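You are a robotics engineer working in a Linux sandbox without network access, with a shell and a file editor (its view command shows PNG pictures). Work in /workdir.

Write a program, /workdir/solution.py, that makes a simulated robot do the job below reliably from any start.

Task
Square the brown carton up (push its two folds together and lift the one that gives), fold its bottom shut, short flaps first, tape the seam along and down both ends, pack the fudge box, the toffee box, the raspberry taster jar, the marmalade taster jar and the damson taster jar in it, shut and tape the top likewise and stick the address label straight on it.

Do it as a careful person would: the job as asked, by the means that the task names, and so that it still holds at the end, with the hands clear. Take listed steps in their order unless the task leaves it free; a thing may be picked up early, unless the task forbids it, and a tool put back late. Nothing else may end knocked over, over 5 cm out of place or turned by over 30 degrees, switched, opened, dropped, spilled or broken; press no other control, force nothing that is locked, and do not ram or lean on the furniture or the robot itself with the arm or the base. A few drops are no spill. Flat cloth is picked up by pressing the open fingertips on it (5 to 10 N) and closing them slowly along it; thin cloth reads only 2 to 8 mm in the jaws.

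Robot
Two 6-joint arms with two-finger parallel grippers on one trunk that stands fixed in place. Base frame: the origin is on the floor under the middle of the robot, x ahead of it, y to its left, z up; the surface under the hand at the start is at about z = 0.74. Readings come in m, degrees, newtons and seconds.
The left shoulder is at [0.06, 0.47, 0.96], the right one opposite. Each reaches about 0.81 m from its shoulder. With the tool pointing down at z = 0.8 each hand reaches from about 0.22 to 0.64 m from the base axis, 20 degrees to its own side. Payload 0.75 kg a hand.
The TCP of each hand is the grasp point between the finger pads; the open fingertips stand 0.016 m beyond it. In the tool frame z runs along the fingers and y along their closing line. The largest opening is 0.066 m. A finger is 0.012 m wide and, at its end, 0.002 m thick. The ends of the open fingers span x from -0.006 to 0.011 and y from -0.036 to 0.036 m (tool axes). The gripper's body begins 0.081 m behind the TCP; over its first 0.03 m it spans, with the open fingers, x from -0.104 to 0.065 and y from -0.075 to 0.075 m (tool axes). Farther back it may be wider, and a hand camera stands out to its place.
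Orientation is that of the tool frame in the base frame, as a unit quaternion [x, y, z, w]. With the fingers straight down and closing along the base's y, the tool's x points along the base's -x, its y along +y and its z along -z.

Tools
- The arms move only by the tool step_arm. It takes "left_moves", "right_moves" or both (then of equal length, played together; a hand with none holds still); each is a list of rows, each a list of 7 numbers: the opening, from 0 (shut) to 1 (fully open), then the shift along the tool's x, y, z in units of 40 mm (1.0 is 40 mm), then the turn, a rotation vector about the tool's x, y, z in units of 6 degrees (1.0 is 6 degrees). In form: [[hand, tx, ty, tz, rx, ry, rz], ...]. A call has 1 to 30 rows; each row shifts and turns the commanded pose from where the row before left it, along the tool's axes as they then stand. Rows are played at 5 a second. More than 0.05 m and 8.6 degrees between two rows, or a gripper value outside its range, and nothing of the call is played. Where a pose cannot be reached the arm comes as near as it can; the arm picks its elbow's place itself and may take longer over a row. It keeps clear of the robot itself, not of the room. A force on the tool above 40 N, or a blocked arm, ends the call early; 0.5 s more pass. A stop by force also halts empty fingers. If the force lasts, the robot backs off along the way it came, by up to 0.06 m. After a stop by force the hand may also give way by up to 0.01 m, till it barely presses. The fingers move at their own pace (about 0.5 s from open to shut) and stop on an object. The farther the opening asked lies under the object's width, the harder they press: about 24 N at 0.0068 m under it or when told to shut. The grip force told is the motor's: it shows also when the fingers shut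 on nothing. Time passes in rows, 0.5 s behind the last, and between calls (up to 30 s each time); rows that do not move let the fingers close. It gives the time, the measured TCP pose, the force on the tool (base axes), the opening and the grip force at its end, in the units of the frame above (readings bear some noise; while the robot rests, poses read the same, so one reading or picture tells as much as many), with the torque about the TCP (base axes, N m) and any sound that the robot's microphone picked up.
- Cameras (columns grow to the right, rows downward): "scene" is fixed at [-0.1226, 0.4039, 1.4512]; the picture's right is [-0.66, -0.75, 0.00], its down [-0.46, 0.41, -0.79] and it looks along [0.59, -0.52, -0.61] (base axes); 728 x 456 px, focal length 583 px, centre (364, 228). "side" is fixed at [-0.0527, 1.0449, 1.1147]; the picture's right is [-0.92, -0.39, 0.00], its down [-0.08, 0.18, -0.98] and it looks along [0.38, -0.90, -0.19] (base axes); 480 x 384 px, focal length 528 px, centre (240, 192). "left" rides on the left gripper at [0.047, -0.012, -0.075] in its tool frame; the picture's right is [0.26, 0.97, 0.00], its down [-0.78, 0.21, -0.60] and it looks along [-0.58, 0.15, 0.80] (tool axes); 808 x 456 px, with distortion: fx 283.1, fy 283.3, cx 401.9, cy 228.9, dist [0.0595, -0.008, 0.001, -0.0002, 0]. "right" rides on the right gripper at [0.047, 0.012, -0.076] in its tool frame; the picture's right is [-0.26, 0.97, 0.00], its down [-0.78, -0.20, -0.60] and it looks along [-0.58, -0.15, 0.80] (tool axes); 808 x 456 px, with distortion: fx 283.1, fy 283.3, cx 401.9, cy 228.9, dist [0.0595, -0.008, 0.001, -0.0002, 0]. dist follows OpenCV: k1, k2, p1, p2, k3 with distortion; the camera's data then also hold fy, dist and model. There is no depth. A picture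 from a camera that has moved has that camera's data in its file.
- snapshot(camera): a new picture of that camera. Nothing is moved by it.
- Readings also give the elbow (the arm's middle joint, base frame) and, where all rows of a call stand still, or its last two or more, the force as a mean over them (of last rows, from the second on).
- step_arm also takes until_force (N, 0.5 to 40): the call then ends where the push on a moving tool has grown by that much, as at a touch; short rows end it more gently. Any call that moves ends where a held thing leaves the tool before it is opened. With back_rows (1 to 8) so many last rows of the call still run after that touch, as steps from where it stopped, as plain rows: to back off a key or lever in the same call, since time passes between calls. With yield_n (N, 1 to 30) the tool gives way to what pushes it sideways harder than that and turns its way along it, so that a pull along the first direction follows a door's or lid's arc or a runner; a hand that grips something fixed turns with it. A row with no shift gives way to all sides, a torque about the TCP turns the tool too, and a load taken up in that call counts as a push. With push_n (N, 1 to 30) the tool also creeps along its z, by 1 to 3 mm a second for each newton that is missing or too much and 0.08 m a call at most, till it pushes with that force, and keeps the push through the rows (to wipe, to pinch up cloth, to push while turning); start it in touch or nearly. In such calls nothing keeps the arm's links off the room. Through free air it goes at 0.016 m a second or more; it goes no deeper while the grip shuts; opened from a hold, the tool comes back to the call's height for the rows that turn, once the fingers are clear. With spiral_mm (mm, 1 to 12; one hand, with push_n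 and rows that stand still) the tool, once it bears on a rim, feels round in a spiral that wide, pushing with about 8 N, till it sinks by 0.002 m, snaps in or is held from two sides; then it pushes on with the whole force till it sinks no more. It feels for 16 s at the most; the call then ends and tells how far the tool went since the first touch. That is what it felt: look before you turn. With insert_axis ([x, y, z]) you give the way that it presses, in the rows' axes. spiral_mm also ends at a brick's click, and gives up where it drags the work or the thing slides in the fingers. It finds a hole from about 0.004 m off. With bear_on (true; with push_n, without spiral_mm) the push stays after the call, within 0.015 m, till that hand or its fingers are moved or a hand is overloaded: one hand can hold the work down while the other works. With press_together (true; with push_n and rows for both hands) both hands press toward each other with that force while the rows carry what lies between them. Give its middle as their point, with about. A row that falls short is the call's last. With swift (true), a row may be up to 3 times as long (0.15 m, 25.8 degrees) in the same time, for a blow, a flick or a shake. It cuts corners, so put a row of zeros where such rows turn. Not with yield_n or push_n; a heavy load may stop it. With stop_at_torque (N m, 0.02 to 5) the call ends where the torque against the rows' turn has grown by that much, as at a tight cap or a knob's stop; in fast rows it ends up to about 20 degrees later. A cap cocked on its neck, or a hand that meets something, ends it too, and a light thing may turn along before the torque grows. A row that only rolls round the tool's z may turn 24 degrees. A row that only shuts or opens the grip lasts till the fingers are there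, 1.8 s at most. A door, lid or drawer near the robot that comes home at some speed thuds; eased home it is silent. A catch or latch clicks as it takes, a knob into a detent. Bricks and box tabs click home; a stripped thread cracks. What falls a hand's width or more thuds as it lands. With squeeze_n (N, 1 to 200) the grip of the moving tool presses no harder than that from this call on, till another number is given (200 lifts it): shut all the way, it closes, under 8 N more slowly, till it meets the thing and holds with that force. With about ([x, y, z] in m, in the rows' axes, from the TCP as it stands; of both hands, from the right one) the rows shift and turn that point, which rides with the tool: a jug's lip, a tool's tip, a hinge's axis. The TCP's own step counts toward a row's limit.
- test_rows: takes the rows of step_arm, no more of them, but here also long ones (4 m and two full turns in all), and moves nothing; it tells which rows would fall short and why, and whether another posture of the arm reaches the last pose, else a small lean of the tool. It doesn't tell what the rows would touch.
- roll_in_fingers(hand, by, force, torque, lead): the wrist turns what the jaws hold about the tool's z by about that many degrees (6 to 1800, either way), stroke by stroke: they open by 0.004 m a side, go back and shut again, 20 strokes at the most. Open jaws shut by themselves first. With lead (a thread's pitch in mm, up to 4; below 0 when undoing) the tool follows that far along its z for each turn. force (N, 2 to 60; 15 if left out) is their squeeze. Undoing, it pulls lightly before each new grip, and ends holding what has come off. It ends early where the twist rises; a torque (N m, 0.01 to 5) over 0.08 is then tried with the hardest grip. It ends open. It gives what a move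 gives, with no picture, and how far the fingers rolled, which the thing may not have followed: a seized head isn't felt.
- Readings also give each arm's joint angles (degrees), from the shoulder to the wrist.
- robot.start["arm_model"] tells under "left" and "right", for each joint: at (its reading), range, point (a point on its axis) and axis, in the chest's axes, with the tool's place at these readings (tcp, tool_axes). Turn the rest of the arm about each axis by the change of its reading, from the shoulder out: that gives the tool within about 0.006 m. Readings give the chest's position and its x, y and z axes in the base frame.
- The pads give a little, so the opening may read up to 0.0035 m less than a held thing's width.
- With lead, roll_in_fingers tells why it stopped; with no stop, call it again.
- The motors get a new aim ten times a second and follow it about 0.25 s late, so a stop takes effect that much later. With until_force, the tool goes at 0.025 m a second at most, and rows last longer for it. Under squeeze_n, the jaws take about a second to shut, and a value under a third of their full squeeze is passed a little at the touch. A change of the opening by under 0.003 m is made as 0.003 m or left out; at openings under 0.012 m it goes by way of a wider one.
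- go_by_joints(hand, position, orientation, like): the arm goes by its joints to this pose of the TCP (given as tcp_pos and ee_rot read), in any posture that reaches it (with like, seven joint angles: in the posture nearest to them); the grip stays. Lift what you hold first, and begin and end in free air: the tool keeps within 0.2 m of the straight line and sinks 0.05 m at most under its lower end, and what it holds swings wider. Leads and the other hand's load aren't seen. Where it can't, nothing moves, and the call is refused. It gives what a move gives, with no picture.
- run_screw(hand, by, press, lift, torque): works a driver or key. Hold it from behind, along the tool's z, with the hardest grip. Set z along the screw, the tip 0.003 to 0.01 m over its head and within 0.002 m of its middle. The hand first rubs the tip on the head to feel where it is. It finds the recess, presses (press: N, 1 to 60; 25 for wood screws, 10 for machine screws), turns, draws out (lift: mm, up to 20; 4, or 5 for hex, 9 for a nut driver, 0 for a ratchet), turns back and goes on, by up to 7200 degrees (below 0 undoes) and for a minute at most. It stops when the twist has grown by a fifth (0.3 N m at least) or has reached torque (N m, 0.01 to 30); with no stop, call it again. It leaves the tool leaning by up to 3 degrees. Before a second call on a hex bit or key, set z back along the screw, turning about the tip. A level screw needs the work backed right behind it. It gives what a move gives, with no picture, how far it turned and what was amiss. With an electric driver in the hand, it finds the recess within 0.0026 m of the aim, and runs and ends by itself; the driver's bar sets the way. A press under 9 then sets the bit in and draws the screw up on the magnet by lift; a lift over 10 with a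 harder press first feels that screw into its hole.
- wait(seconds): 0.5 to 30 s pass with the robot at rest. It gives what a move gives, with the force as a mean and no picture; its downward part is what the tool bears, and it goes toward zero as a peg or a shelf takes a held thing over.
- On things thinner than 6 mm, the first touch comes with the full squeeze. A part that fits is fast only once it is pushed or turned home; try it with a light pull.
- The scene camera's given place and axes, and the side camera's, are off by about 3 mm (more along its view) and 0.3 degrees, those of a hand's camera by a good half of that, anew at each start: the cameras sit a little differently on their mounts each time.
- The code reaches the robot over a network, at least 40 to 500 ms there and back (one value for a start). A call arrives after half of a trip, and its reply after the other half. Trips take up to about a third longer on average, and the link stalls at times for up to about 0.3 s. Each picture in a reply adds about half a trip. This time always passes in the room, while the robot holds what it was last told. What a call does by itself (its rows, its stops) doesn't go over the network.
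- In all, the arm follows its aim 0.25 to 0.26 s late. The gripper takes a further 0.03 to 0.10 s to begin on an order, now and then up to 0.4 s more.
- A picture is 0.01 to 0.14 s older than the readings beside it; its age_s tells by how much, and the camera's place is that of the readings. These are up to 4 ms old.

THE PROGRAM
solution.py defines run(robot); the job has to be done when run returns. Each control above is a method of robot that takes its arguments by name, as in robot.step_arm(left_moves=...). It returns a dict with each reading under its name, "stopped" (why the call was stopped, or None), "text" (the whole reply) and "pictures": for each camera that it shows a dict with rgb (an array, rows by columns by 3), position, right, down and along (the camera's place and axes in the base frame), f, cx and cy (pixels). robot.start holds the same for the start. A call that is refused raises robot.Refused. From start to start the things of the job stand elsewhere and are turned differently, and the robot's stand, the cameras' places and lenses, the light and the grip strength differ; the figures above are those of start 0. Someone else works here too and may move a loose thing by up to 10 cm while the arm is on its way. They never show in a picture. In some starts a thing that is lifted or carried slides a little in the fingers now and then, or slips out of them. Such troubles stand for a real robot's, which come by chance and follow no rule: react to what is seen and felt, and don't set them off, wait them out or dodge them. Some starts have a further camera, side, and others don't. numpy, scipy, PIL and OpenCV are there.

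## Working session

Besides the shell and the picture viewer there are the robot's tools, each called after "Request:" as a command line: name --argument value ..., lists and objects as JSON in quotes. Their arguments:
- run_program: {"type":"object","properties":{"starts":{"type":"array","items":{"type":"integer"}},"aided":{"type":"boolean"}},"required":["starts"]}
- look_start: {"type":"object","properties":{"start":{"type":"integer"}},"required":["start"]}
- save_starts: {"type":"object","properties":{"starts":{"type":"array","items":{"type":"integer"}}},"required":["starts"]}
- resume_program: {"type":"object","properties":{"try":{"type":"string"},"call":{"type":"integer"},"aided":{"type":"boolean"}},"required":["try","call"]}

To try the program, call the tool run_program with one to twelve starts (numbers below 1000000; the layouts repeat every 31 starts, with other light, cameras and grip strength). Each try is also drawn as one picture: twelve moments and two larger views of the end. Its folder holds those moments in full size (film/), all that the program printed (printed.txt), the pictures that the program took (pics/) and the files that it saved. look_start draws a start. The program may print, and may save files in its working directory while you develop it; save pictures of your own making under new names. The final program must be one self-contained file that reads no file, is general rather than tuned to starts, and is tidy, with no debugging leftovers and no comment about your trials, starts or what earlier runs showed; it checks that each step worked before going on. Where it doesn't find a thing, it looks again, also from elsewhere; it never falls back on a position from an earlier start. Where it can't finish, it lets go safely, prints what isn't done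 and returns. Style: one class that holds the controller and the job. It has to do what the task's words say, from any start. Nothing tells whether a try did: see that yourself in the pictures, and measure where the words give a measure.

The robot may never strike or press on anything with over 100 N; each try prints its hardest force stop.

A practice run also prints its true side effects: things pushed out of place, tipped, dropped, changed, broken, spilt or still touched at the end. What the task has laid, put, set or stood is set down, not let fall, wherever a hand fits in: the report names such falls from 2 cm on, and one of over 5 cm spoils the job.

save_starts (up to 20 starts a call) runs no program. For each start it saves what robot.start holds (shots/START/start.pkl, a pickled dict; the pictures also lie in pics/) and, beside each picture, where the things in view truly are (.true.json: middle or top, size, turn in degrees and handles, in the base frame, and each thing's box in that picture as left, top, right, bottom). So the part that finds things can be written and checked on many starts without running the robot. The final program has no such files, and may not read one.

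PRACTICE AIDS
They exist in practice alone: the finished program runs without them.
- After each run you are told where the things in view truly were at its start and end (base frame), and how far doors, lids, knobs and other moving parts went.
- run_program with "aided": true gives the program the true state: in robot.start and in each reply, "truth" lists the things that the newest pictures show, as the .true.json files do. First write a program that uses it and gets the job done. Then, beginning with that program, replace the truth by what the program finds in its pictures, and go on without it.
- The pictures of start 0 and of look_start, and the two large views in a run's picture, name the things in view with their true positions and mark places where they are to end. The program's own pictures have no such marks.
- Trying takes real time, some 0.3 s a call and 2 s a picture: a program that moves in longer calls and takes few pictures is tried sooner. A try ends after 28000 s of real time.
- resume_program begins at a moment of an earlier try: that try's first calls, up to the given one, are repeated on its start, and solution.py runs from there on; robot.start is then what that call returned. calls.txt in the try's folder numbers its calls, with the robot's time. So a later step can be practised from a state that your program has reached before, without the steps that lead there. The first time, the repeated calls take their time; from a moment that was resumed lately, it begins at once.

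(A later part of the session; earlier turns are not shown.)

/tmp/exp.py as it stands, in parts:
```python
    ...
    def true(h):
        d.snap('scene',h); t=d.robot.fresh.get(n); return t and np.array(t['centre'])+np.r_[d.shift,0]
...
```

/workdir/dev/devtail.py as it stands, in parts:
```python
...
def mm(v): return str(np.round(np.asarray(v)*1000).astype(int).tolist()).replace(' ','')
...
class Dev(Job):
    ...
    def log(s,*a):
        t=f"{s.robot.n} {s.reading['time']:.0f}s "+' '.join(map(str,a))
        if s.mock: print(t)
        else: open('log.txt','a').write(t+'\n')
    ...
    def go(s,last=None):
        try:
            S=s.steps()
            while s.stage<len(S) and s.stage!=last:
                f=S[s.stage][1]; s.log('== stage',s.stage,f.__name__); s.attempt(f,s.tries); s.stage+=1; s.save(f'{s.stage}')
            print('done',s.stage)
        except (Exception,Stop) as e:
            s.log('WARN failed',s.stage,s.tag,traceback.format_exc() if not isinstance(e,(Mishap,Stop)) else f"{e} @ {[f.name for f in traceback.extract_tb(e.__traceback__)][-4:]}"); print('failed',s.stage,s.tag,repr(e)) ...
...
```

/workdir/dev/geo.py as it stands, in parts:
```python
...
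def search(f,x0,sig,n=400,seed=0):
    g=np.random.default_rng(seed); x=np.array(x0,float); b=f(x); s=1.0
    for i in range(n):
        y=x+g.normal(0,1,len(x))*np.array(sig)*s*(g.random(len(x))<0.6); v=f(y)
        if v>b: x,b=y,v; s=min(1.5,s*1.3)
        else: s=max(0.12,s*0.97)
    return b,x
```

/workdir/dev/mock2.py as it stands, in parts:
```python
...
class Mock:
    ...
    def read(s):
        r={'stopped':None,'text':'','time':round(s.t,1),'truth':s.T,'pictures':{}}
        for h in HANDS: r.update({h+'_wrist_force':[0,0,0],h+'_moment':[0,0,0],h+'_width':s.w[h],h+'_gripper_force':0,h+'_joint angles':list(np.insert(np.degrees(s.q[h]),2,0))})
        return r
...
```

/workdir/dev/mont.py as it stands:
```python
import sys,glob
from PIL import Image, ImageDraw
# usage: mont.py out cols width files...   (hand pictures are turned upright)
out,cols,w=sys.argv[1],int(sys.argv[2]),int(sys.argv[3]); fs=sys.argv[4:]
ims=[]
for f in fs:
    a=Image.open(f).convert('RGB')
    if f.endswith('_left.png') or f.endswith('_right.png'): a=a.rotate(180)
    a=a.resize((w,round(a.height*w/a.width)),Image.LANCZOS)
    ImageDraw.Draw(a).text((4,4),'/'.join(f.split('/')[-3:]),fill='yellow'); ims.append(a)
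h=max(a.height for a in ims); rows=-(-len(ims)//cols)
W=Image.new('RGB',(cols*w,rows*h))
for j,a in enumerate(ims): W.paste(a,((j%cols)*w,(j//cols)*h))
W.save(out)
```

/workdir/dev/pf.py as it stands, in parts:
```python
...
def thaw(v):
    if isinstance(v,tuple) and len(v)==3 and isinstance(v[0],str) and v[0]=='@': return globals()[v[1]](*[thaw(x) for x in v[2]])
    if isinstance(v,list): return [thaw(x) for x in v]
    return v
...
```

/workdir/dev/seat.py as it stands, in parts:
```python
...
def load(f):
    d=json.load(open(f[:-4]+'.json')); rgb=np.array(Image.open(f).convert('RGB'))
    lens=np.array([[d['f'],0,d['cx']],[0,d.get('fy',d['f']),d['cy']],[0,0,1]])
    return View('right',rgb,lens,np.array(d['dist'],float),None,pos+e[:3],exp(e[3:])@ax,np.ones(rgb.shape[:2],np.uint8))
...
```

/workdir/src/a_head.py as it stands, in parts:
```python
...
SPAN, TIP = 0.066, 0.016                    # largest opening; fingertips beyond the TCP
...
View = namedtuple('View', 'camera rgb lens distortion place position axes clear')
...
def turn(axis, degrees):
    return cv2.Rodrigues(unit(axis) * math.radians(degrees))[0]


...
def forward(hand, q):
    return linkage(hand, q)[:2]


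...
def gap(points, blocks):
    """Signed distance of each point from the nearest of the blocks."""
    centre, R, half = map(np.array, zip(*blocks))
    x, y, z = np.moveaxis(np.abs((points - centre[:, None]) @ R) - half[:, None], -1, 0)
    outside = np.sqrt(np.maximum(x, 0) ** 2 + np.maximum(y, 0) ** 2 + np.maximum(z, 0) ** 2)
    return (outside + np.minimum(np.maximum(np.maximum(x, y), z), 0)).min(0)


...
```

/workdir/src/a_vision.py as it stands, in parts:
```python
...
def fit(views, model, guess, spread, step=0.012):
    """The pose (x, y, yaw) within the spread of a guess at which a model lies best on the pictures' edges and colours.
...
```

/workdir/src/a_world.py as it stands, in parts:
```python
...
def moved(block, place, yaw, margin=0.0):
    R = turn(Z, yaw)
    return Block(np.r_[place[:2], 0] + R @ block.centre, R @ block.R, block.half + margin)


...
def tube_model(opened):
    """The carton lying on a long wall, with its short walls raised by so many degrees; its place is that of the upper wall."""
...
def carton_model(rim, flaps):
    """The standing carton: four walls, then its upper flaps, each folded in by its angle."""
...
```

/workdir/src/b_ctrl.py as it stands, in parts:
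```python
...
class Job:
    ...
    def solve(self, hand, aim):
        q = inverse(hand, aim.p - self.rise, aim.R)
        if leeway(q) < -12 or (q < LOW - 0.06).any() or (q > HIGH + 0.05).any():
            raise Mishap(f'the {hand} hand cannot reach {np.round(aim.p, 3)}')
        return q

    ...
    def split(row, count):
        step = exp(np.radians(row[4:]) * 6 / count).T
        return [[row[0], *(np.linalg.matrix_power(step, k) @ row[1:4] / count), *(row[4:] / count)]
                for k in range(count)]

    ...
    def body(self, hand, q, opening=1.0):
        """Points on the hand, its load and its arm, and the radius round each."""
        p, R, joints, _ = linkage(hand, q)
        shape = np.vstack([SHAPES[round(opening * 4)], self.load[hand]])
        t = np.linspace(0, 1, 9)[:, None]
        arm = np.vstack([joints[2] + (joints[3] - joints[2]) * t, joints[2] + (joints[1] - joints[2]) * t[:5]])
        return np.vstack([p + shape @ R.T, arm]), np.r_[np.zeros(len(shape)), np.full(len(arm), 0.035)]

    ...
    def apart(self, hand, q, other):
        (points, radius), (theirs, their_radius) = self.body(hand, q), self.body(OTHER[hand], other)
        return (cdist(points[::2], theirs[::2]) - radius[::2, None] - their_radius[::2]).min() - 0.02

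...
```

```bash
cd /workdir; cat dev/devtail.py; cat dev/b.sh dev/lg.sh dev/all.sh; ls runs | tail -12; df -h . | tail -1
```

```text
# ------------------------------------------------------------------ dev harness
import pickle, os, sys, time, traceback
sys.path.insert(0,'/workdir/dev')
np.set_printoptions(suppress=True,precision=4,linewidth=200)
TN={'tape gun':'red tape gun','label':'address label','carton':'brown carton'}
def rigid(t,X_):
    if X_ is None: return t
    a,d=X_; R=turn(Z,a); t=dict(t)
    for k in('centre','top'):
        if k in t: t[k]=(R@t[k]+d).tolist()
    if t.get('handles'): t['handles']=[(R@h+d).tolist() for h in t['handles']]
    if 'yaw' in t: t['yaw']=t['yaw']+a
    return t
def mm(v): return str(np.round(np.asarray(v)*1000).astype(int).tolist()).replace(' ','')
class Count:
    def __init__(s,robot): s.sounds=''; s.r=robot; s.n=0; s.start=robot.start; s.Refused=robot.Refused; s.truth={t['name']:t for t in robot.start.get('truth',[])}; s.fresh={}
    def __getattr__(s,name):
        f=getattr(s.r,name)
        def g(**kw):
            s.n+=1; r=f(**kw)
            if name=='snapshot': T={t['name']:rigid(t,s.job.frame) for t in r.get('truth',[])}; s.truth.update(T); s.fresh.update(T)
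            elif name=='step_arm':
                s.fresh={}; s.sounds+=r['text'].partition('heard:')[2].partition('\n')[0].replace(' ','')+'.'
                ex=[l for l in r['text'].split('\n') if l and not l.startswith(('time','left_','right_','chest','left joints','right joints','heard: rip','heard: snap','stops so far'))]
                if ex: s.job.log('   !',' '.join(ex)[:200])
            return r
        return g
class Dev(Job):
    cams={}; keep=(); shift=np.zeros(2); cheat=False; stage=0; stop=None; frame=None
    def __init__(s,robot,ck=None):
        s.mock=type(robot).__name__=='Mock'
        if ck: robot.start=dict(robot.start,**{k:v for k,v in pickle.load(open(f'/workdir/runs/{ck.split("/")[0]}/first.pkl','rb')).items()}) if not s.mock else robot.start
        if not s.mock: pickle.dump({k:robot.start[k] for k in ('pictures','arm_model')},open('first.pkl','wb'))
        super().__init__(Count(robot)); s.robot.job=s; s.tag=''
        if ck:
            d=pickle.load(open(f'/workdir/runs/{ck}.ck','rb')); s.robot.n=d.pop('calls'); s.robot.truth=d.pop('truth')
            for k,v in d.items(): setattr(s,k,s.thaw(v))
            if s.mock: robot.set(s.command,s.aim); s.reading=robot.read()
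        if s.mock: robot.job=s
    def log(s,*a):
        t=f"{s.robot.n} {s.reading['time']:.0f}s "+' '.join(map(str,a))
        if s.mock: print(t)
        else: open('log.txt','a').write(t+'\n')
    def debug(s,*a):
        if not(s.mock and a[0] in('rips','tape')): s.log(*a)
    def freeze(s,v):
        if isinstance(v,tuple) and hasattr(v,'_fields'): return ('@',type(v).__name__,[s.freeze(x) for x in v])
        if isinstance(v,dict): return {k:s.freeze(x) for k,x in v.items()}
        if isinstance(v,list): return [s.freeze(x) for x in v]
        return v
    def thaw(s,v):
        if isinstance(v,tuple) and len(v)==3 and isinstance(v[0],str) and v[0]=='@': return globals()[v[1]](*[s.thaw(x) for x in v[2]])
        if isinstance(v,dict): return {k:s.thaw(x) for k,x in v.items()}
        if isinstance(v,list): return [s.thaw(x) for x in v]
        return v
    def save(s,name):
        if s.mock: return
        d={k:s.freeze(v) for k,v in s.__dict__.items() if k not in('robot','mock','cams','keep','cheat','stop','last','report','budget','tries')}; d['calls']=s.robot.n; d['truth']=s.robot.truth
        pickle.dump(d,open(name+'.ck','wb')); s.log('CK',name)
    def keep_views(s,file,views,**more):
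        if not s.mock: pickle.dump(dict(views=[tuple(v) for v in views],truth=dict(s.robot.fresh or s.robot.truth),shift=s.shift,**more),open(file+".views",'wb'))
    def snap(s,*cams):
        for c in cams: s.robot.snapshot(camera=c)
    def mark(s,tag):
        s.tag=tag; o=tag
        if s.mock: return
        for h in HANDS: o+=f" {h[0]}{mm(s.point(h,s.contact[h]))} b{mm(s.behind(h))}"+(f" w{s.width(h)*1000:.1f}" if 0.002<s.width(h)<0.064 else '')
        s.snap(*s.cams.get(tag,s.cams.get('*',())))
        T=s.robot.fresh; o+=' |'
        for n,t in sorted(T.items()):
            if 'now' in t and 'carton' in n and abs(t['now'])>0.9 and 'back wall' not in n: o+=f" {'w' if 'wall' in n else ''.join(w[0] for w in n.split()[2:4])}={t['now']:.0f}"
        c=T.get('brown carton')
        if c: o+=f" c{mm(c['centre'])} y{c['yaw']:.0f} t{c['tilt']}"
        s.log(o,s.robot.sounds.strip('.').upper() if s.robot.sounds.strip('.') else ''); s.robot.sounds=''
        if tag in s.keep: s.save(f"{s.stage}_{tag.replace(' ','_')}")
        if tag==s.stop: raise Stop('stop')
    report=False
    def note(s,place):
        if s.report and not s.mock: s.gun_report(f'{place[0]*1000:.0f},{place[1]*1000:.0f}')
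    def gun_true(s,cam='scene'):
        s.snap(cam); t=s.robot.fresh.get('red tape gun'); p,R=s.pose('right'); G0=R@s.gun_axes
        if s.mock or not t: return s.point('right',s.contact['right']),G0
        c=np.array(t['centre']); hv=np.array(t['handles'][0])-c
        def res(w):
            G=G0@exp(w); return np.r_[(G@[-0.0937,-0.0165,0]-hv)/0.0005,((math.degrees(math.atan2(G[1,0],G[0,0]))-t['yaw']+180)%360-180)/0.4*math.hypot(G[0,0],G[1,0]),(math.degrees(math.acos(G[2,2]))-t['tilt'])/0.4,w*3]
        G=G0@exp(least_squares(res,np.zeros(3)).x); return c+G@ROLLER+np.r_[s.shift,0],G
    def force(s,h,at):
        q=s.joints(h); _,_,pts,ax=linkage(h,q+s.offset[h]); Jv=np.cross(ax,at-pts); tau=(s.command[h]-q-s.trim[h])*STIFFNESS; w=1/(PLAY*STIFFNESS+0.03)
        return np.linalg.lstsq(Jv*w[:,None],tau*w,rcond=None)[0]
    def gun_report(s,tag,cam='scene'):
        snd=s.robot.sounds.upper().replace('.',''); s.robot.sounds=''; r,G=s.gun_true(cam); Q=turn(Z,s.yaw); A=Q.T@G; m=s.point('right',s.contact['right'])
        s.log(f"{tag} roller{mm(Q.T@(r-s.rim))} model{mm(Q.T@(m-r))} lean {math.degrees(math.atan2(A[1,0],-A[2,0])):.0f} axis{np.round(np.degrees(A[1:,2])).astype(int)} F{np.round(Q.T@s.force('right',r)).astype(int)} w{s.width('right')*1000:.1f}{snd}")
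    # ---- perception against the truth
    def true_pose(s,name,kind,T):
        t=T.get(TN.get(name,name))
        if kind=='standing':
            t=T.get('brown carton inside')
            return t and (np.array(t['top'][:2])+s.shift,t['yaw']%180-90)
        if not t: return None
        c,y=np.array(t['centre'][:2])+s.shift,t['yaw']
        if name in('label','carton'): y=y%180-90
        if name=='address label': y=y-90
        if kind=='flat': c=c-turn(Z,y)[:2,1]*0.075
        if kind=='tube': c=c-turn(Z,y)[:2,1]*0.15*cos(T.get('brown carton left wall',{}).get('now',83))
        return c,y
    def study(s):
        if not s.mock:
            super().study(); T=s.robot.truth
            if T:
                N=[n for n in (*GOODS,'label','tape gun') if s.true_pose(n,'',T)]; A=np.array([s.true_pose(n,'',T)[0] for n in N]); B=np.array([s.places[n][0] for n in N])
                r=least_squares(lambda x:(A@turn(Z,x[0])[:2,:2].T+x[1:]-B).ravel(),np.zeros(3),loss='soft_l1',f_scale=0.002); s.frame=(r.x[0],np.r_[r.x[1:],0]); s.log('frame',round(r.x[0],1),mm(r.x[1:]),mm(r.fun)); s.robot.truth={n:rigid(t,s.frame) for n,t in T.items()}
            return
        L=pickle.load(open('/workdir/dev/layouts.pkl','rb'))[s.robot.r.i]
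        for n,(c,y) in L.items(): s.record(n.replace('flat ',''),c,y)
        s.record_leaflet((max(0.675,max(L[n][0][0] for n in GOODS)+0.055),-0.25),0,0.44)
        G=GRID; s.room=np.minimum(np.minimum(G[...,0]-max(0.2,L['flat carton'][0][0]-0.2),G[...,1]+0.5),np.hypot(G[...,0]-0.61,G[...,1]-L['label'][0][1]-0.33)-0.11)
        s.travel(**{h:Aim(*forward(h,np.radians(SURVEY[-1])),1.0) for h in HANDS})
    def calibrate(s,views):
        views=super().calibrate(views); s.keep_views('survey',views,mount=s.mount); s.log('calibrated',*[np.degrees(s.offset[h]).round(1) for h in HANDS]); return views
    def pictures(s,*cameras):
        if s.mock: s.follow({h:[s.aim[h]] for h in HANDS if h in cameras}); return []
        s.last=super().pictures(*cameras); return s.last
    def find(s,name,model,target,yaw,turns,hands,from_here=False):
        if s.mock:
            if not from_here: a=s.view_aims(hands,target,0,0.3 if name in GOODS else 0.34); len(a)==len(hands) or s.log('WARN view',name); s.travel(**a)
            return Fit(np.array(target[:2]),s.places[name][1] if name in GOODS else yaw,1,1,1),[]
        kind='' if name!='carton' else 'flat' if model.colour else 'tube' if len(model.blocks)==4 else 'standing'
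        try: found,views=super().find(name,model,target,yaw,turns,hands,from_here)
        except Mishap:
            s.keep_views(f'find{s.robot.n:04}',s.last,name=name,kind=kind,model=s.freeze(model),guess=(target,yaw,turns),flaps=s.flaps); s.log('WARN not found',name); raise
        s.keep_views(f'find{s.robot.n:04}',views,name=name,kind=kind,model=s.freeze(model),guess=(target,yaw,turns),flaps=s.flaps)
        tr=s.true_pose(name,kind,s.robot.fresh); o=f"find {name[:9]} {kind} moved{mm(found.place-target[:2])} q{np.round(found[2:],2)}"
        if tr:
            e,ey=found.place-tr[0],(found.yaw-tr[1]+90)%180-90 if turns else 0; o+=f" err{mm(e)} {ey:.1f}"
            if np.linalg.norm(e)>0.008 or abs(ey)>4:
                o='WARN '+o
                if s.cheat and kind!='tube': found=found._replace(place=tr[0],yaw=tr[1])
        s.log(o); return found,views
    def locate_carton(s,*flaps):
        if s.mock: return s.find('carton',None,s.rim-Z*0.02,s.yaw,0,HANDS)
        views=super().locate_carton(*flaps)
        if flaps: s.log('  flaps',s.flaps,mm(s.rim),round(s.yaw,1),{''.join(w[0] for w in n.split()[2:4]):round(t['now']) for n,t in s.robot.fresh.items() if 'flap' in n})
        return views
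    def taped_share(s):
        if s.mock: s.locate_carton(); return 1
        r=super().taped_share(); s.log('DBG tape',round(r,2)); return r
    def locate_tube(s):
        if s.mock: return s.find('carton',None,np.r_[s.places['tube'][0],TABLE+0.1],0,0,HANDS)
        super().locate_tube(); tr=s.true_pose('carton','tube',s.robot.fresh); s.log('  tube',s.opened,s.robot.fresh.get('brown carton left wall',{}).get('now'),tr and mm(s.places['tube'][0]-tr[0]))
    def see_gun(s):
        return s.mock or super().see_gun()
    def dab(s,*a):
        super().dab(*a)
        if s.mock: s.rips=99
    def check(s,condition,complaint):
        if s.mock and 'in the fingers' in complaint: return
        if not condition and not s.mock: s.log('  check:',complaint,*[mm(s.behind(h))+f'w{s.width(h)*1000:.0f}' for h in HANDS])
        super().check(condition,complaint)
    def pose(s,h): return s.aim[h][:2] if s.mock and hasattr(s,'aim') else super().pose(h)
    def carry(s,name,w):
        a=s.places[name][0]; r=super().carry(name,w)
        if r: s.log('carried',name[:3],w,mm(a/10),mm(s.places[name][0]/10))
        return r
    def drag(s,name,w):
        a=s.places[name][0]; r=super().drag(name,w)
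        if r: s.log('dragged',name[:3],w,mm(a/10),mm(s.places[name][0]/10))
        return r
    def recover(s,mishap):
        s.log('WARN recover',s.tag,mishap); s.snap('scene')
        if s.mock: raise Stop(mishap)
        s.budget-=1
        if s.budget<0: raise Stop('too many mishaps')
        super().recover(mishap)
    def pack_next(s):
        super().pack_next()
        if not s.mock:
            s.snap('scene'); s.log('  goods',*[f"{n[:3]}{mm(turn(Z,s.yaw).T@(np.array(t['centre'])+np.r_[s.shift,0]-s.rim))}y{t['yaw']:.0f}t{t['tilt']}" for n,t in s.robot.fresh.items() if n in s.packed])
    def go(s,last=None):
        try:
            S=s.steps()
            while s.stage<len(S) and s.stage!=last:
                f=S[s.stage][1]; s.log('== stage',s.stage,f.__name__); s.attempt(f,s.tries); s.stage+=1; s.save(f'{s.stage}')
            print('done',s.stage)
        except (Exception,Stop) as e:
            s.log('WARN failed',s.stage,s.tag,traceback.format_exc() if not isinstance(e,(Mishap,Stop)) else f"{e} @ {[f.name for f in traceback.extract_tb(e.__traceback__)][-4:]}"); print('failed',s.stage,s.tag,repr(e)); s.snap('scene','left','right')
    tries=3; budget=7
class Stop(BaseException): pass
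#!/bin/sh
# dev build: src + harness + stdin, then a dry run on the starts given
cd /workdir; cat src/*.py dev/devtail.py > solution.py; cat >> solution.py; [ $# -gt 0 ] && python3 dev/mock2.py "$@" 2>&1 | tail -40; true
#!/bin/sh
if [ -n "$3" ]; then R="/$2/,/$3/p"; else R="/$2/,\$p"; fi
sed -n "$R" /workdir/runs/$1/log.txt | cut -d' ' -f1,3- | sed 's/ taster / /;s/standing //;s/  */ /g' | cut -c1-${W:-200}
cd /workdir; python3 dev/mock2.py $(seq 0 2 30) > /tmp/m0 2>&1 & python3 dev/mock2.py $(seq 1 2 30) > /tmp/m1 2>&1; wait; cat /tmp/m0 /tmp/m1 | sort -n | cut -c1-330
074_start37
074_start55
074_start8
075_start1
075_start15
075_start20
075_start24
075_start25
075_start3
075_start5
075_start8
075_start9
/dev/vda        252G  8.5G   73G  11% /
```

```bash
cd /workdir; W=190 sh dev/lg.sh 075_start3 "stage 2" | head -60; echo; for s in 8 1 5 9 15 20 24 25; do grep -h -E "tube clamped|  tube|stood" runs/075_start$s/log.txt | cut -c1-170; done
```

```text
219 == stage 2 square_up
224 find carton flat moved[2,0] q[0.23 0.95 0.69] err[5,-1] -1.1
232 find carton flat moved[4,-7] q[0.23 0.95 0.74] err[6,-2] -0.6
237 find carton flat moved[-2,0] q[0.26 0.93 0.67] err[4,-1] -1.1
245 find carton flat moved[4,-8] q[0.22 0.95 0.74] err[5,0] -1.8
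250 find carton flat moved[-3,-1] q[0.27 0.91 0.67] err[2,-1] -1.9
258 find carton flat moved[5,-9] q[0.23 0.96 0.75] err[5,-1] -0.4
263 find carton flat moved[0,1] q[0.25 0.93 0.69] err[5,0] -0.9
271 WARN find carton flat moved[12,-7] q[0.19 0.97 0.75] err[13,0] -0.6
276 find carton flat moved[-12,-3] q[0.23 0.9 0.66] err[1,-3] 0.2
284 find carton flat moved[5,-5] q[0.26 0.96 0.75] err[3,-1] -1.3
289 touched l[372,114,743] b[-2,1,-6] r[386,-277,745] b[-2,0,-4] | w=2 c[368,-4,742] y-86 t0 
291 pushed l[374,100,744] b[-4,1,-1] r[390,-260,751] b[-7,-4,-6] | w=4 c[365,-5,743] y-86 t0 
294 half l[373,98,746] b[-3,3,-2] r[382,-203,860] b[-1,-7,-5] | w=53 c[365,-7,743] y-87 t0 
298 bent l[372,29,896] b[1,3,3] r[381,-123,892] b[-4,-6,-3] | w=135 c[368,-44,819] y-84 t48 
302 tube l[368,162,770] b[0,0,3] r[382,-210,912] b[-1,0,3] | w=87 c[362,-10,742] y-84 t0 
302 CK 3
302 == stage 3 stand_up
307 find carton tube moved[-11,7] q[0.21 0. 0.67] err[0,0] -0.2
307 tube 86 86.7 [-1,0]
311 tube clamped l[355,96,823] b[-2,-1,9] r[378,-120,832] b[-3,-1,0] | w=89 w=89 c[363,-12,742] y-84 t0 
316 stood l[381,150,856] b[2,-1,8] r[382,-148,863] b[1,0,1] | lt=1 w=87 w=87 c[405,-10,742] y-93 t0 
316 CK 4
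316 == stage 4 seal
331 WARN find carton moved[230,98] q[0.13 0. 0.53] err[239,105] 9.7
331 flaps {'left': 0, 'right': 0, 'far': 90, 'near': 55} [599,98,917] 6.3 {'bb': 0, 'bt': 0, 'lb': 1, 'lt': 1, 'rb': 0}
331 WARN recover stood the left hand cannot reach [0.618 0.115 0.952]
351 WARN not found carton
351 WARN recover stood the carton is nowhere to be seen
366 WARN find carton moved[-147,-116] q[0.11 0. 0.43] err[91,-11] 3.5
366 DBG tape 0.0
376 WARN find carton moved[251,-73] q[0.13 0. 0.69] err[343,-84] 3.3
376 flaps {'left': 0, 'right': 0, 'far': 70, 'near': 40} [707,-90,917] -0.2 {'bb': 0, 'bt': 0, 'rt': 0, 'lb': 1, 'rb': 0}
376 WARN failed 4 stood the left hand cannot reach [ 0.726 -0.075 0.978] @ ['raise_flaps', 'bend_flaps', 'travel', 'solve']

196 277s   tube 84 83.8 [1,1]
200 290s tube clamped l[378,96,831] b[-5,1,1] r[389,-120,832] b[-4,1,0] | w=90 w=90 c[377,-12,742] y-88 t0 
205 300s stood l[383,145,862] b[0,3,2] r[382,-145,864] b[1,-4,0] | w=90 w=90 c[296,0,866] y-90 t90 
321 498s   tube 84 83.5 [-1,2]
325 512s tube clamped l[375,115,831] b[-4,-3,1] r[384,-106,831] b[-7,0,1] | w=90 w=90 c[375,5,742] y-89 t0 
330 523s stood l[383,158,864] b[1,0,0] r[385,-137,862] b[-1,-1,1] | w=88 w=88 c[298,12,866] y-89 t90 
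226 308s   tube 82 84.4 [-1,-3]
230 320s tube clamped l[366,93,832] b[-5,0,0] r[382,-125,832] b[-5,2,0] | w=90 w=90 c[370,-16,742] y-86 t0 
235 330s stood l[383,148,863] b[1,1,1] r[384,-147,862] b[-1,-1,1] | w=89 w=89 c[298,-1,866] y-90 t90 
242 327s   tube 82 80.7 [0,3]
247 341s tube clamped l[362,186,830] b[1,0,2] r[376,-31,830] b[0,0,2] | w=90 w=90 c[367,76,742] y-87 t0 
252 351s stood l[381,238,860] b[2,1,3] r[383,-62,861] b[1,3,3] | w=88 w=88 c[296,90,866] y-89 t90 
202 260s   tube 82 81.5 [0,1]
206 272s tube clamped l[376,96,831] b[-5,-1,1] r[388,-120,832] b[-4,-2,0] | w=90 w=90 c[377,-13,742] y-87 t0 
211 282s stood l[384,148,863] b[-1,1,0] r[384,-147,862] b[-1,-2,1] | w=90 w=90 c[297,1,866] y-90 t90 
197 339s   tube 84 85.5 [0,-2]
201 354s tube clamped l[360,180,830] b[-5,0,2] r[365,-36,831] b[-2,-1,1] | w=90 w=90 c[359,72,742] y-88 t0 
206 366s stood l[383,227,862] b[0,1,1] r[383,-68,860] b[1,-1,3] | w=89 w=89 c[298,80,866] y-89 t90 
274 362s   tube 84 82.5 [0,2]
278 374s tube clamped l[368,96,837] b[-2,0,-5] r[384,-117,830] b[-3,-3,2] | w=90 w=90 c[370,-11,742] y-87 t0 
283 384s stood l[384,150,870] b[-1,-2,-6] r[385,-148,860] b[-2,0,3] | w=85 w=85 c[293,0,866] y-86 t90 
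214 352s   tube 86 85.7 [-1,3]
218 366s tube clamped l[375,93,831] b[-6,0,1] r[376,-125,832] b[-4,0,0] | w=90 w=90 c[372,-17,742] y-89 t0 
223 378s stood l[382,146,861] b[2,3,3] r[383,-146,861] b[1,-2,2] | w=91 w=91 c[297,-2,866] y-90 t90 
```

```bash
cd /workdir; cat dev/pv.py dev/pf.py; grep -h "find carton standing" runs/075_*/log.txt | sed 's/.*q\[//' | awk '{print $1}' | sort -n | uniq -c | tr '\n' ';'; echo; grep -h "find carton tube" runs/07[45]_*/log.txt | sed 's/.*q\[//' | awk '{print $1}' | sort -n | uniq -c | tr '\n' ';'; echo;  grep -h "find label" runs/07[45]_*/log.txt | sed 's/.*q\[//' | awk '{print $1}' | sort -n | uniq -c | tr '\n' ';'; echo; grep -h "find address" runs/07[45]_*/log.txt | cut -c1-150
```

```text
"""offline perception helpers"""
import pickle,glob,json,time,sys
exec(open('/workdir/src/a_head.py').read()); exec(open('/workdir/src/a_vision.py').read()); exec(open('/workdir/src/a_world.py').read())
np.set_printoptions(suppress=True,precision=3,linewidth=200)
def load(f):
    d=pickle.load(open(f,'rb')); return [View(*v) for v in d['views']],d['truth']
def ortho(v,x,y,z,pitch):
    xs,ys=np.arange(x[1],x[0],-pitch),np.arange(y[1],y[0],-pitch); P=np.stack([*np.meshgrid(xs,ys,indexing='ij'),np.full((len(xs),len(ys)),z)],-1)
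    px,d=project(v,P); px=px.astype(np.float32); return cv2.remap(v.rgb,px,None,cv2.INTER_LINEAR),(cv2.remap(v.clear,px,None,cv2.INTER_NEAREST)>0)&(d>0.02)
def save(img,f='/workdir/pics/a.png'): cv2.imwrite(f,img[...,::-1])
"""refit a saved find: pf.py [-d] files"""
exec(open('/workdir/dev/pv.py').read())
def thaw(v):
    if isinstance(v,tuple) and len(v)==3 and isinstance(v[0],str) and v[0]=='@': return globals()[v[1]](*[thaw(x) for x in v[2]])
    if isinstance(v,list): return [thaw(x) for x in v]
    return v
def overlay(V,m,F,W=520):
    out=[]
    for v in V:
        P,w=samples(m,0.008); P0=P; P=placed(P,np.array([[*F.place,math.radians(F.yaw)]]))[0]
        ok=in_sight(P0,spin(2,-math.radians(F.yaw))@(v.position-[*F.place,0]),m.blocks); px,d=project(v,P)
        im=(v.rgb*(0.6+0.4*v.clear[...,None])).astype(np.uint8)
        for p in px[ok&(d>0.03)]: cv2.circle(im,tuple(int(x) for x in p),1,(0,255,255),-1)
        out.append(cv2.resize(im,(W,int(W*456/808)),interpolation=cv2.INTER_AREA))
    return np.hstack(out)
def truepose(d):
    T,n,k,sh=d['truth'],d['name'],d['kind'],d['shift']
    if k=='standing':
        t=T.get('brown carton inside'); return t and (np.array(t['top'][:2])+sh,t['yaw']%180-90)
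    t=T.get({'tape gun':'red tape gun','label':'address label','carton':'brown carton'}.get(n,n))
    if not t: return None
    c,y=np.array(t['centre'][:2])+sh,t['yaw']
    if n in('label','carton'): y=y%180-90
    return (c-turn(Z,y)[:2,1]*0.075 if k=='flat' else c),y
if __name__=='__main__':
    rows=[]
    for f in [a for a in sys.argv[1:] if a[0]!='-']:
        d=pickle.load(open(f,'rb')); V=[View(*v) for v in d['views']]; m=thaw(d['model']); t,y,tu=d['guess']
        F=fit(V,m,(*t[:2],y),(0.11,0.11,tu)); tr=truepose(d)
        print(f[-28:],d['name'],d['kind'],F.place,round(F.yaw,1),np.round(F[2:],2),tr and ((F.place-tr[0])*1000).round(),tr and round(F.yaw-tr[1],1),[np.round(fit([v],m,(*F.place,F.yaw),(0,0,0),0)[2::2],2) for v in V])
        if '-d' in sys.argv: rows.append(overlay(V,m,F))
    if rows: w=max(r.shape[1] for r in rows); save(np.vstack([np.pad(r,((0,0),(0,w-r.shape[1]),(0,0))) for r in rows]))
      1 0.11;      1 0.12;      2 0.13;      3 0.15;      5 0.16;      6 0.17;     12 0.18;      9 0.19;     11 0.2;     12 0.21;     12 0.22;      8 0.23;      5 0.24;      8 0.25;     17 0.26;     19 0.27;      9 0.28;      5 0.29;      3 0.3;      2 0.32;      1 0.33;
      1 0.19;      1 0.21;      2 0.24;      3 0.25;      4 0.27;      2 0.28;      2 0.3;      1 0.32;
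      2 0.19;      2 0.53;      3 0.57;      1 0.58;      2 0.61;
1071 1813s find address l  moved[0,5] q[0.55 0.99 2.5 ] err[0,0] -0.4
939 1354s find address l  moved[1,1] q[0.53 0.99 2.6 ] err[0,1] 0.2
931 1744s find address l  moved[2,1] q[0.55 0.97 1.98] err[-1,0] 0.3
1062 1548s find address l  moved[0,3] q[0.46 0.99 2.6 ] err[1,0] -0.1
957 1440s find address l  moved[3,0] q[0.52 0.98 2.22] err[-1,1] -0.3
993 1540s find address l  moved[3,2] q[0.52 0.92 2.6 ] err[1,1] 0.2
1001 1490s find address l  moved[0,3] q[0.52 0.99 2.27] err[-1,0] 0.3
```

```bash
cd /workdir; export OMP_NUM_THREADS=1 OPENBLAS_NUM_THREADS=1; grep -H "find carton standing" runs/075_*/log.txt | grep -E "q\[0.1[1-6]" | cut -c6-140; cat > /tmp/t1.py <<'E'
__name__='x'
exec(open('/workdir/dev/pf.py').read())
import re
for s in (3,8,1,5,9,24):
    L=open(f'/workdir/runs/075_start{s}/log.txt').read().split('== stage 4')[1]
    n=int(re.search(r'(\d+) \d+s (WARN )?find',L).group(1))
    d=pickle.load(open(f'/workdir/runs/075_start{s}/find{n:04}.views','rb')); V=[View(*v) for v in d['views']]; t,y,tu=d['guess']
    a=fit(V,thaw(d['model']),(*t[:2],y),(0.06,0.06,20)); b=fit(V,tube_model(86),(*t[:2],0),(0.11,0.08,15))
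    print(s,n,a.place,np.round(a[2:],2),b.place,np.round(b[2:],2))
E
python3 /tmp/t1.py
```

```text
075_start1/log.txt:801 1332s find carton standing moved[6,-3] q[0.12 0.   1.24] err[5,-3] 0.2
075_start15/log.txt:673 945s find carton standing moved[0,0] q[0.16 0.   1.38] err[-1,-2] 2.4
075_start20/log.txt:702 1284s find carton standing moved[3,-1] q[0.15 0.   0.87] err[4,-3] 0.5
075_start24/log.txt:310 420s find carton standing moved[-4,5] q[0.15 0.   1.14] err[1,2] -0.1
075_start24/log.txt:536 790s find carton standing moved[2,6] q[0.16 0.   1.18] err[1,4] 1.0
075_start24/log.txt:795 1132s find carton standing moved[2,0] q[0.16 0.   1.21] err[6,-2] 0.8
075_start25/log.txt:472 857s find carton standing moved[-3,-5] q[0.16 0.   1.44] err[-2,-3] -0.6
075_start25/log.txt:691 1217s find carton standing moved[-5,1] q[0.16 0.   1.46] err[-2,-2] 1.3
075_start3/log.txt:331 453s WARN find carton standing moved[230,98] q[0.13 0.   0.53] err[239,105] 9.7
075_start3/log.txt:366 490s WARN find carton standing moved[-147,-116] q[0.11 0.   0.43] err[91,-11] 3.5
075_start3/log.txt:376 500s WARN find carton standing moved[251,-73] q[0.13 0.   0.69] err[343,-84] 3.3
075_start9/log.txt:744 1076s find carton standing moved[3,-2] q[0.15 0.   1.19] err[5,-3] 0.7
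3 331 [0.333 0.007] [0.08 0.   1.07] [ 0.403 -0.017] [0.29 0.   0.9 ]
8 210 [ 0.373 -0.001] [0.22 0.   1.33] [0.452 0.038] [0.07 0.   1.48]
1 335 [0.374 0.012] [0.23 0.   1.12] [0.424 0.049] [0.11 0.   1.27]
5 240 [ 0.373 -0.001] [0.24 0.   1.  ] [0.45  0.037] [0.1  0.   1.28]
9 257 [0.373 0.091] [0.19 0.   0.97] [0.506 0.063] [0.09 0.   1.28]
24 288 [0.371 0.004] [0.18 0.   1.12] [0.418 0.034] [0.08 0.   1.29]
```

```bash
cd /workdir; W=220 sh dev/lg.sh 075_start25 "stage 9" | head -30; grep -n -E "^ *(93[4-9]|94[0-2])\b" runs/075_start25/calls.txt | cut -c1-400; ls runs/075_start25 | grep -v views | head -30; cat dev/pic.py
```

```text
902 == stage 9 stick_label
906 find label moved[0,0] q[0.61 0.99 1.56] err[0,-1] 0.6
911 find carton moved[0,0] q[0.19 0. 0.91] err[0,0] 0.1
911 swing -40 -1 0.49
920 at label l[589,38,820] b[-1,0,0] w36.6 r[270,-218,1001] b[4,-1,2] | bt=90 fb=90 ft=90 rb=90 rt=90 w=88 c[414,-36,792] y-41 t90 
923 peeled l[529,3,924] b[-1,0,6] r[270,-218,1001] b[4,-1,2] | bt=90 fb=90 ft=90 lt=90 rt=90 w=88 c[414,-36,792] y-41 t90 
932 laid l[365,-44,854] b[-1,0,0] r[270,-218,1002] b[4,-1,2] | bt=90 fb=90 ft=90 lb=90 lt=90 w=88 rt=90 c[414,-36,792] y-41 t90 
940 ! stopped in row 4 (left hand): the force on the tool passed its limit at 60 N (the readings are from after the stop); the commanded pose is now the measured one
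940 WARN recover laid stopped in row 4 (left hand): the force on the tool passed its limit at 60 N (the readings are from after the stop); the commanded pose is now the measured one
949 WARN find label moved[126,-48] q[0.19 0.67 1.43] err[369,10] 57.0
954 find carton moved[-14,64] q[0.24 0. 0.75] err[-1,0] -0.1
954 swing 0 1 -0.95
954 WARN recover laid the left hand cannot reach [ 0.654 -0.018 0.879]
967 WARN find label moved[180,-147] q[0.19 0.92 1.01] err[549,-137] 37.8
972 find carton moved[1,-1] q[0.24 0. 0.95] err[0,-1] 0.3
972 swing 0 1 -0.95
972 WARN failed 9 laid the left hand cannot reach [ 0.831 -0.134 0.879] @ ['attempt', 'stick_label', 'travel', 'solve']
934:934 1692.6 s step_arm
935:935 1695.6 s step_arm
936:936 1697.5 s step_arm
937:937 1700.7 s step_arm
938:938 1702.4 s step_arm
939:939 1705.2 s step_arm
940:940 1707.2 s step_arm
941:941 1707.7 s snapshot
942:942 1709.5 s step_arm
1.ck
2.ck
3.ck
4.ck
5.ck
6.ck
7.ck
8.ck
9.ck
calls.txt
film
film.png
first.pkl
log.txt
pics
printed.txt
solution.py
"""pic.py RUN call[:cam] ... -> file names of the last picture taken at or before each call"""
import sys,glob,os
run=sys.argv[1]; L=[l.split() for l in open(f'/workdir/runs/{run}/calls.txt') if l[0].isdigit()]
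files=sorted(glob.glob(f'/workdir/runs/{run}/pics/*.png'),key=lambda f:int(os.path.basename(f).split('_')[0]))
snaps=[int(l[0]) for l in L if l[-1]=='snapshot'][-len(files):]; files=files[-len(snaps):]
for a in sys.argv[2:]:
    c,_,cam=a.partition(':'); print([f for s,f in zip(snaps,files) if s<=int(c) and f.endswith((cam or 'scene')+'.png')][-1])
```

```bash
cd /workdir; export OMP_NUM_THREADS=1 OPENBLAS_NUM_THREADS=1; grep -c -E "WARN recover|stopped" runs/075_start25/log.txt; grep -E "WARN recover|stopped" runs/075_start25/log.txt | cut -c1-120; cat dev/mock2.py
```

```text
3
940 1705s    ! stopped in row 4 (left hand): the force on the tool passed its limit at 60 N (the readings are from after
940 1707s WARN recover laid stopped in row 4 (left hand): the force on the tool passed its limit at 60 N (the readings a
954 1726s WARN recover laid the left hand cannot reach [ 0.654 -0.018  0.879]
"""kinematic dry run of solution.py"""
import sys,os,pickle,runpy,glob,json,io,contextlib; sys.path.insert(0,'/workdir/dev')
import numpy as np
G=runpy.run_path('/workdir/solution.py'); fw,inv,exp,HANDS=G['forward'],G['inverse'],G['exp'],G['HANDS']
class Mock:
    mock=True
    class Refused(Exception): pass
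    def __init__(s,i):
        s.start=pickle.load(open(f'/workdir/shots/{i}/start.pkl','rb')); s.t=0; s.n=0; s.i=i; s.near={}
        s.T=[t for f in glob.glob(f'/workdir/shots/{i}/pics/*.true.json') for t in json.load(open(f))['things']]; s.start['truth']=s.T
        s.q={h:np.radians(np.delete(s.start[h+'_joint angles'],2)) for h in HANDS}; s.w={h:0.0659 for h in HANDS}
    def set(s,q,aim): s.q=dict(q); s.T=[]
    def read(s):
        r={'stopped':None,'text':'','time':round(s.t,1),'truth':s.T,'pictures':{}}
        for h in HANDS: r.update({h+'_wrist_force':[0,0,0],h+'_moment':[0,0,0],h+'_width':s.w[h],h+'_gripper_force':0,h+'_joint angles':list(np.insert(np.degrees(s.q[h]),2,0))})
        return r
    def step_arm(s,**kw):
        s.n+=1
        for h in HANDS:
            rows=kw.get(h+'_moves') or []; assert len(rows)<=30
            for row in rows:
                p,R=fw(h,s.q[h]); t=np.array(row[1:4])*0.04; w=np.radians(row[4:7])*6
                assert np.linalg.norm(t)<=0.05 and np.degrees(np.linalg.norm(w))<=8.6 and 0<=row[0]<=1,('row too long',row)
                q=inv(h,p+R@t,R@exp(w))
                if G['leeway'](q)<-2: s.near.setdefault((s.job.stage,s.job.tag,h[0],'LIMIT'),-1)
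                elif np.abs(q-s.q[h]).max()>0.5: s.near.setdefault((s.job.stage,s.job.tag,h[0],'JUMP'),-1)
                if q is not None: s.q[h]=q
                s.w[h]=row[0]*0.0659
        j=s.job; aq={h:inv(h,*j.aim[h][:2]) for h in HANDS}
        if all(q is not None for q in aq.values()):
            def near(h,n,d):
                if d<0.002: k=(j.stage,j.tag,h[0],n[:6]); s.near[k]=min(s.near.get(k,1),round(d*1000))
            near('both','arms',j.apart('left',aq['left'],aq['right'])+0.02)
            for h in HANDS:
                for n,b in j.blocks.items():
                    if n not in('table','carton','leaflet',*j.held.values()) and np.linalg.norm(b[0].centre[:2]-j.aim[h].p[:2])>(0.04 if n in G['GOODS'] else 0) and not(n=='label' and j.stage==9) and not (n=='tape gun' and j.stage in(4,8)): near(h,n,j.clearance(h,aq[h],j.aim[h].grip,b))
        s.t+=0.7+0.2*max(len(kw.get(h+'_moves') or []) for h in HANDS); return s.read()
    def wait(s,seconds): return s.read()
    def snapshot(s,camera): return {'pictures':{camera:s.start['pictures'].get(camera)},'truth':s.T,'text':'','stopped':None}
os.chdir('/tmp'); verbose=sys.argv[1]=='-v'
for i in map(int,sys.argv[1+verbose:]):
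    buf=io.StringIO(); m=Mock(i)
    with contextlib.redirect_stdout(buf): G['run'](m)
    L=buf.getvalue().split('\n')
    if verbose: print('\n'.join(L))
    print(i,L[-2][:60],round(m.t),'s',*[l.split(' ',2)[2] for l in L if any(k in l for k in('dragged','WARN','DBG','swing'))],'carries',sum('carried' in l for l in L),*[f"{k[0]}/{k[1]}/{k[2]}/{k[3]}{v}" for k,v in m.near.items()],flush=True)
```

```bash
cd /workdir; export OMP_NUM_THREADS=1 OPENBLAS_NUM_THREADS=1; sh dev/b.sh -v 25 <<'E'
class D(Dev):
    def play_route(s,ways,aims):
        if s.tag=='laid' and 'left' in ways:
            Q=turn(Z,s.yaw)
            for q in [s.solve('left',s.aim['left'])]+ways['left']:
                p,R=forward('left',q); P,r=s.body('left',q,0.25); P1,r=s.body('left',q,1.0); B=[moved(b,s.rim,s.yaw) for b in carton_model(s.rim[2],s.flaps).blocks]
                g=gap(P1,B)-r
                print(mm(Q.T@(p+R[:,2]*TIP-s.rim)),np.degrees(q).round(),round((gap(P,B)-r).min()*1000),round(g.min()*1000),mm(R.T@(P1[g.argmin()]-p)),round(s.apart('left',q,s.solve('right',s.aim['right']))*1000))
        super().play_route(ways,aims)
def run(robot):
    d=D(robot,ck='075_start25/9'); d.go()
E
```

```text
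902 0s == stage 9 stick_label
904 4s swing -40 -1 0.49
[74,69,24] [ 43.  30. 112. 117.  44. -34.] 12 -2 [-4,35,16] 23
[96,66,6] [ 42.  31. 113. 120.  41. -36.] 9 9 [10,35,16] 31
[118,65,-12] [ 41.  32. 114. 122.  38. -38.] 31 31 [10,35,16] 42
[141,66,-30] [ 39.  33. 114. 124.  35. -40.] 53 53 [10,35,16] 59
[138,63,3] [ 38.  30. 113. 116.  38. -36.] 51 52 [10,34,16] 53
[136,65,33] [ 36.  27. 112. 108.  42. -33.] 57 53 [10,35,16] 40
[136,71,60] [ 35.  24. 112. 101.  45. -30.] 74 63 [10,35,16] 31
[138,80,84] [ 33.  21. 111.  93.  48. -26.] 93 80 [10,35,16] 39
[142,91,104] [ 32.  18. 110.  85.  51. -23.] 112 99 [10,35,16] 50
[149,105,121] [ 30.  15. 109.  77.  54. -19.] 131 119 [10,35,16] 61
[158,121,134] [ 29.  12. 108.  70.  57. -16.] 150 141 [10,35,16] 78
[171,138,145] [ 27.   9. 107.  62.  60. -12.] 170 165 [10,35,16] 98
[188,155,154] [ 26.   6. 106.  54.  63.  -9.] 193 191 [10,35,16] 119
[207,174,163] [ 24.   3. 105.  46.  67.  -6.] 217 219 [10,34,16] 143
[230,193,171] [ 23.   0. 104.  39.  70.  -2.] 242 241 [10,-35,16] 171
[255,213,180] [ 21.  -3. 103.  31.  73.   1.] 270 265 [10,-35,16] 201
[282,235,190] [ 20.  -6. 102.  23.  76.   5.] 302 292 [10,-35,16] 235
[310,259,203] [ 18.  -9. 102.  15.  79.   8.] 337 323 [10,-35,16] 271
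[339,284,219] [ 17. -12. 101.   8.  82.  12.] 376 359 [10,-35,16] 310
[367,313,237] [ 15. -15. 100.   0.  85.  15.] 417 397 [10,-35,16] 348
924 71s DBG label [0. 0.] 0.0
924 71s == stage 10 withdraw
done 11

25 done 11 75 s swing -40 -1 0.49 DBG label [0. 0.] 0.0 carries 0
```

```bash
cd /workdir; python3 dev/mont.py pics/a.png 2 700 $(python3 dev/pic.py 075_start25 933 941)
```

```text
(no output)
```

View /workdir/pics/a.png

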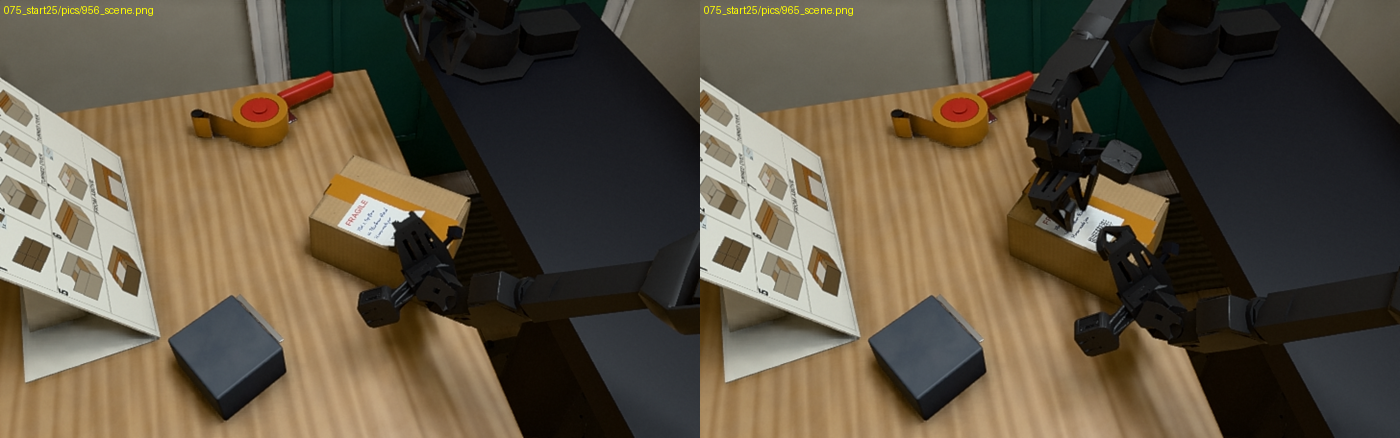

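```bash
cd /workdir; grep -n -B6 -A3 "stopped" runs/075_start24/log.txt | cut -c1-170 | head -50; python3 - <<'E'
import json,glob
for s in (24,0,2,27):
    T={t['name']:t for f in glob.glob(f'/workdir/shots/{s}/pics/*.true.json') for t in json.load(open(f))['things']}
    print(s,[n for n in T if 'carton' not in n])
    for n,t in T.items():
        if any(k in n for k in('shirt','feeder','dispenser','address','fudge')): print('  ',n,{k:v for k,v in t.items() if k in('centre','top','size','yaw')})
E
```

```text
34-167 226s find fudge box  moved[4,-107] q[0.4  0.94 0.52] err[0,-1] -0.4
35-167 226s dragged fud 3 [55,0] [51,13]
36-171 230s find fudge box  moved[1,0] q[0.33 0.99 0.91] err[1,-1] -0.1
37-177 241s find fudge box  moved[0,-3] q[0.34 0.99 0.75] err[0,-1] -0.4
38-177 241s dragged fud 3 [51,13] [49,22]
39-181 246s find fudge box  moved[0,0] q[0.38 0.99 0.44] err[0,-1] 0.4
40:183 248s    ! stopped in row 3 (left hand): the force on the tool passed its limit at 44 N (the readings are from after the stop); the commanded pose is now the measur
41:183 249s WARN recover set stopped in row 3 (left hand): the force on the tool passed its limit at 44 N (the readings are from after the stop); the commanded pose is no
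42-192 257s find fudge box  moved[0,0] q[0.39 0.99 0.47] err[0,0] 0.2
43-198 262s find fudge box  moved[0,-1] q[0.39 0.99 0.44] err[1,-1] -0.1
44:199 262s    ! stopped in row 1 (left hand): the force on the tool passed its limit at 40 N (the readings are from after the stop); the commanded pose is now the measur
45:199 264s WARN recover set stopped in row 1 (left hand): the force on the tool passed its limit at 40 N (the readings are from after the stop); the commanded pose is no
46-208 272s find fudge box  moved[-1,1] q[0.36 0.99 0.58] err[0,0] 0.2
47-213 276s find fudge box  moved[0,-1] q[0.38 0.99 0.62] err[0,-1] -0.4
48:215 278s    ! stopped in row 2 (left hand): the force on the tool passed its limit at 40 N (the readings are from after the stop); the commanded pose is now the measur
49:215 279s WARN recover set stopped in row 2 (left hand): the force on the tool passed its limit at 40 N (the readings are from after the stop); the commanded pose is no
50-224 286s find fudge box  moved[0,1] q[0.38 0.96 0.79] err[0,0] -0.7
51-230 292s find fudge box  moved[0,-1] q[0.39 0.98 0.81] err[0,-1] -0.1
52-238 303s picked l[490,216,821] b[0,-1,5] w40.9 r[359,-392,1130] b[-1,0,0] | w=2 c[368,-5,742] y-88 t0 
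--
141-619 909s set l[361,391,1085] b[4,-3,-6] r[392,62,781] b[-1,-1,-1] w44.2 | bb=90 fb=90 ft=-47 lb=90 w=88 rb=90 c[448,-1,792] y-92 t90 
142-622 914s packed l[361,391,1086] b[5,-3,-7] r[388,2,949] b[2,-4,0] w55.1 | bt=-48 fb=90 ft=-47 w=88 w=88 c[448,-1,792] y-92 t90 
143-623 914s   goods fud[14,-67,-82]y179t0 tof[14,69,-79]y-179t0
144-628 918s find carton standing moved[0,0] q[0.26 0.   1.19] err[0,-3] 0.6
145-632 925s find damson ta  moved[3,-3] q[0.49 0.99 1.  ] err[2,-2] 0.0
146-638 930s find damson ta  moved[0,2] q[0.51 0.99 1.  ] err[1,-1] 0.0
147:642 935s    ! stopped in row 4 (left hand): the held thing left the tool; the commanded pose is now the measured one
148:642 938s WARN recover packed stopped in row 4 (left hand): the held thing left the tool; the commanded pose is now the measured one
149-652 947s find damson ta  moved[37,24] q[0.58 0.96 1.73] err[2,-1] 0.0
150-657 952s find carton standing moved[0,0] q[0.27 0.   1.19] err[0,-3] 1.1
151-661 958s find damson ta  moved[-2,0] q[0.5  0.99 1.  ] err[1,-1] 0.0
24 ['fudge box', 'toffee box', 'raspberry taster jar', 'marmalade taster jar', 'damson taster jar', 'address label']
   fudge box {'centre': [0.605, 0.041, 0.754], 'size': [0.085, 0.042, 0.028], 'yaw': 86.0}
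   address label {'centre': [0.596, 0.174, 0.815], 'size': [0.076, 0.114, 0.0], 'yaw': -88.0}
0 ['fudge box', 'toffee box', 'raspberry taster jar', 'marmalade taster jar', 'damson taster jar', 'address label']
   fudge box {'centre': [0.609, -0.219, 0.754], 'size': [0.085, 0.042, 0.028], 'yaw': -16.0}
   address label {'centre': [0.63, 0.07, 0.815], 'size': [0.076, 0.114, 0.0], 'yaw': -90.0}
2 ['fudge box', 'toffee box', 'raspberry taster jar', 'marmalade taster jar', 'damson taster jar', 'address label']
   fudge box {'centre': [0.617, -0.263, 0.754], 'size': [0.085, 0.042, 0.028], 'yaw': 44.0}
   address label {'centre': [0.602, -0.049, 0.815], 'size': [0.076, 0.114, 0.0], 'yaw': -91.0}
27 ['fudge box', 'toffee box', 'raspberry taster jar', 'marmalade taster jar', 'damson taster jar', 'address label']
   fudge box {'centre': [0.552, -0.199, 0.754], 'size': [0.085, 0.042, 0.028], 'yaw': -88.0}
   address label {'centre': [0.622, -0.056, 0.815], 'size': [0.076, 0.114, 0.0], 'yaw': -77.0}
```

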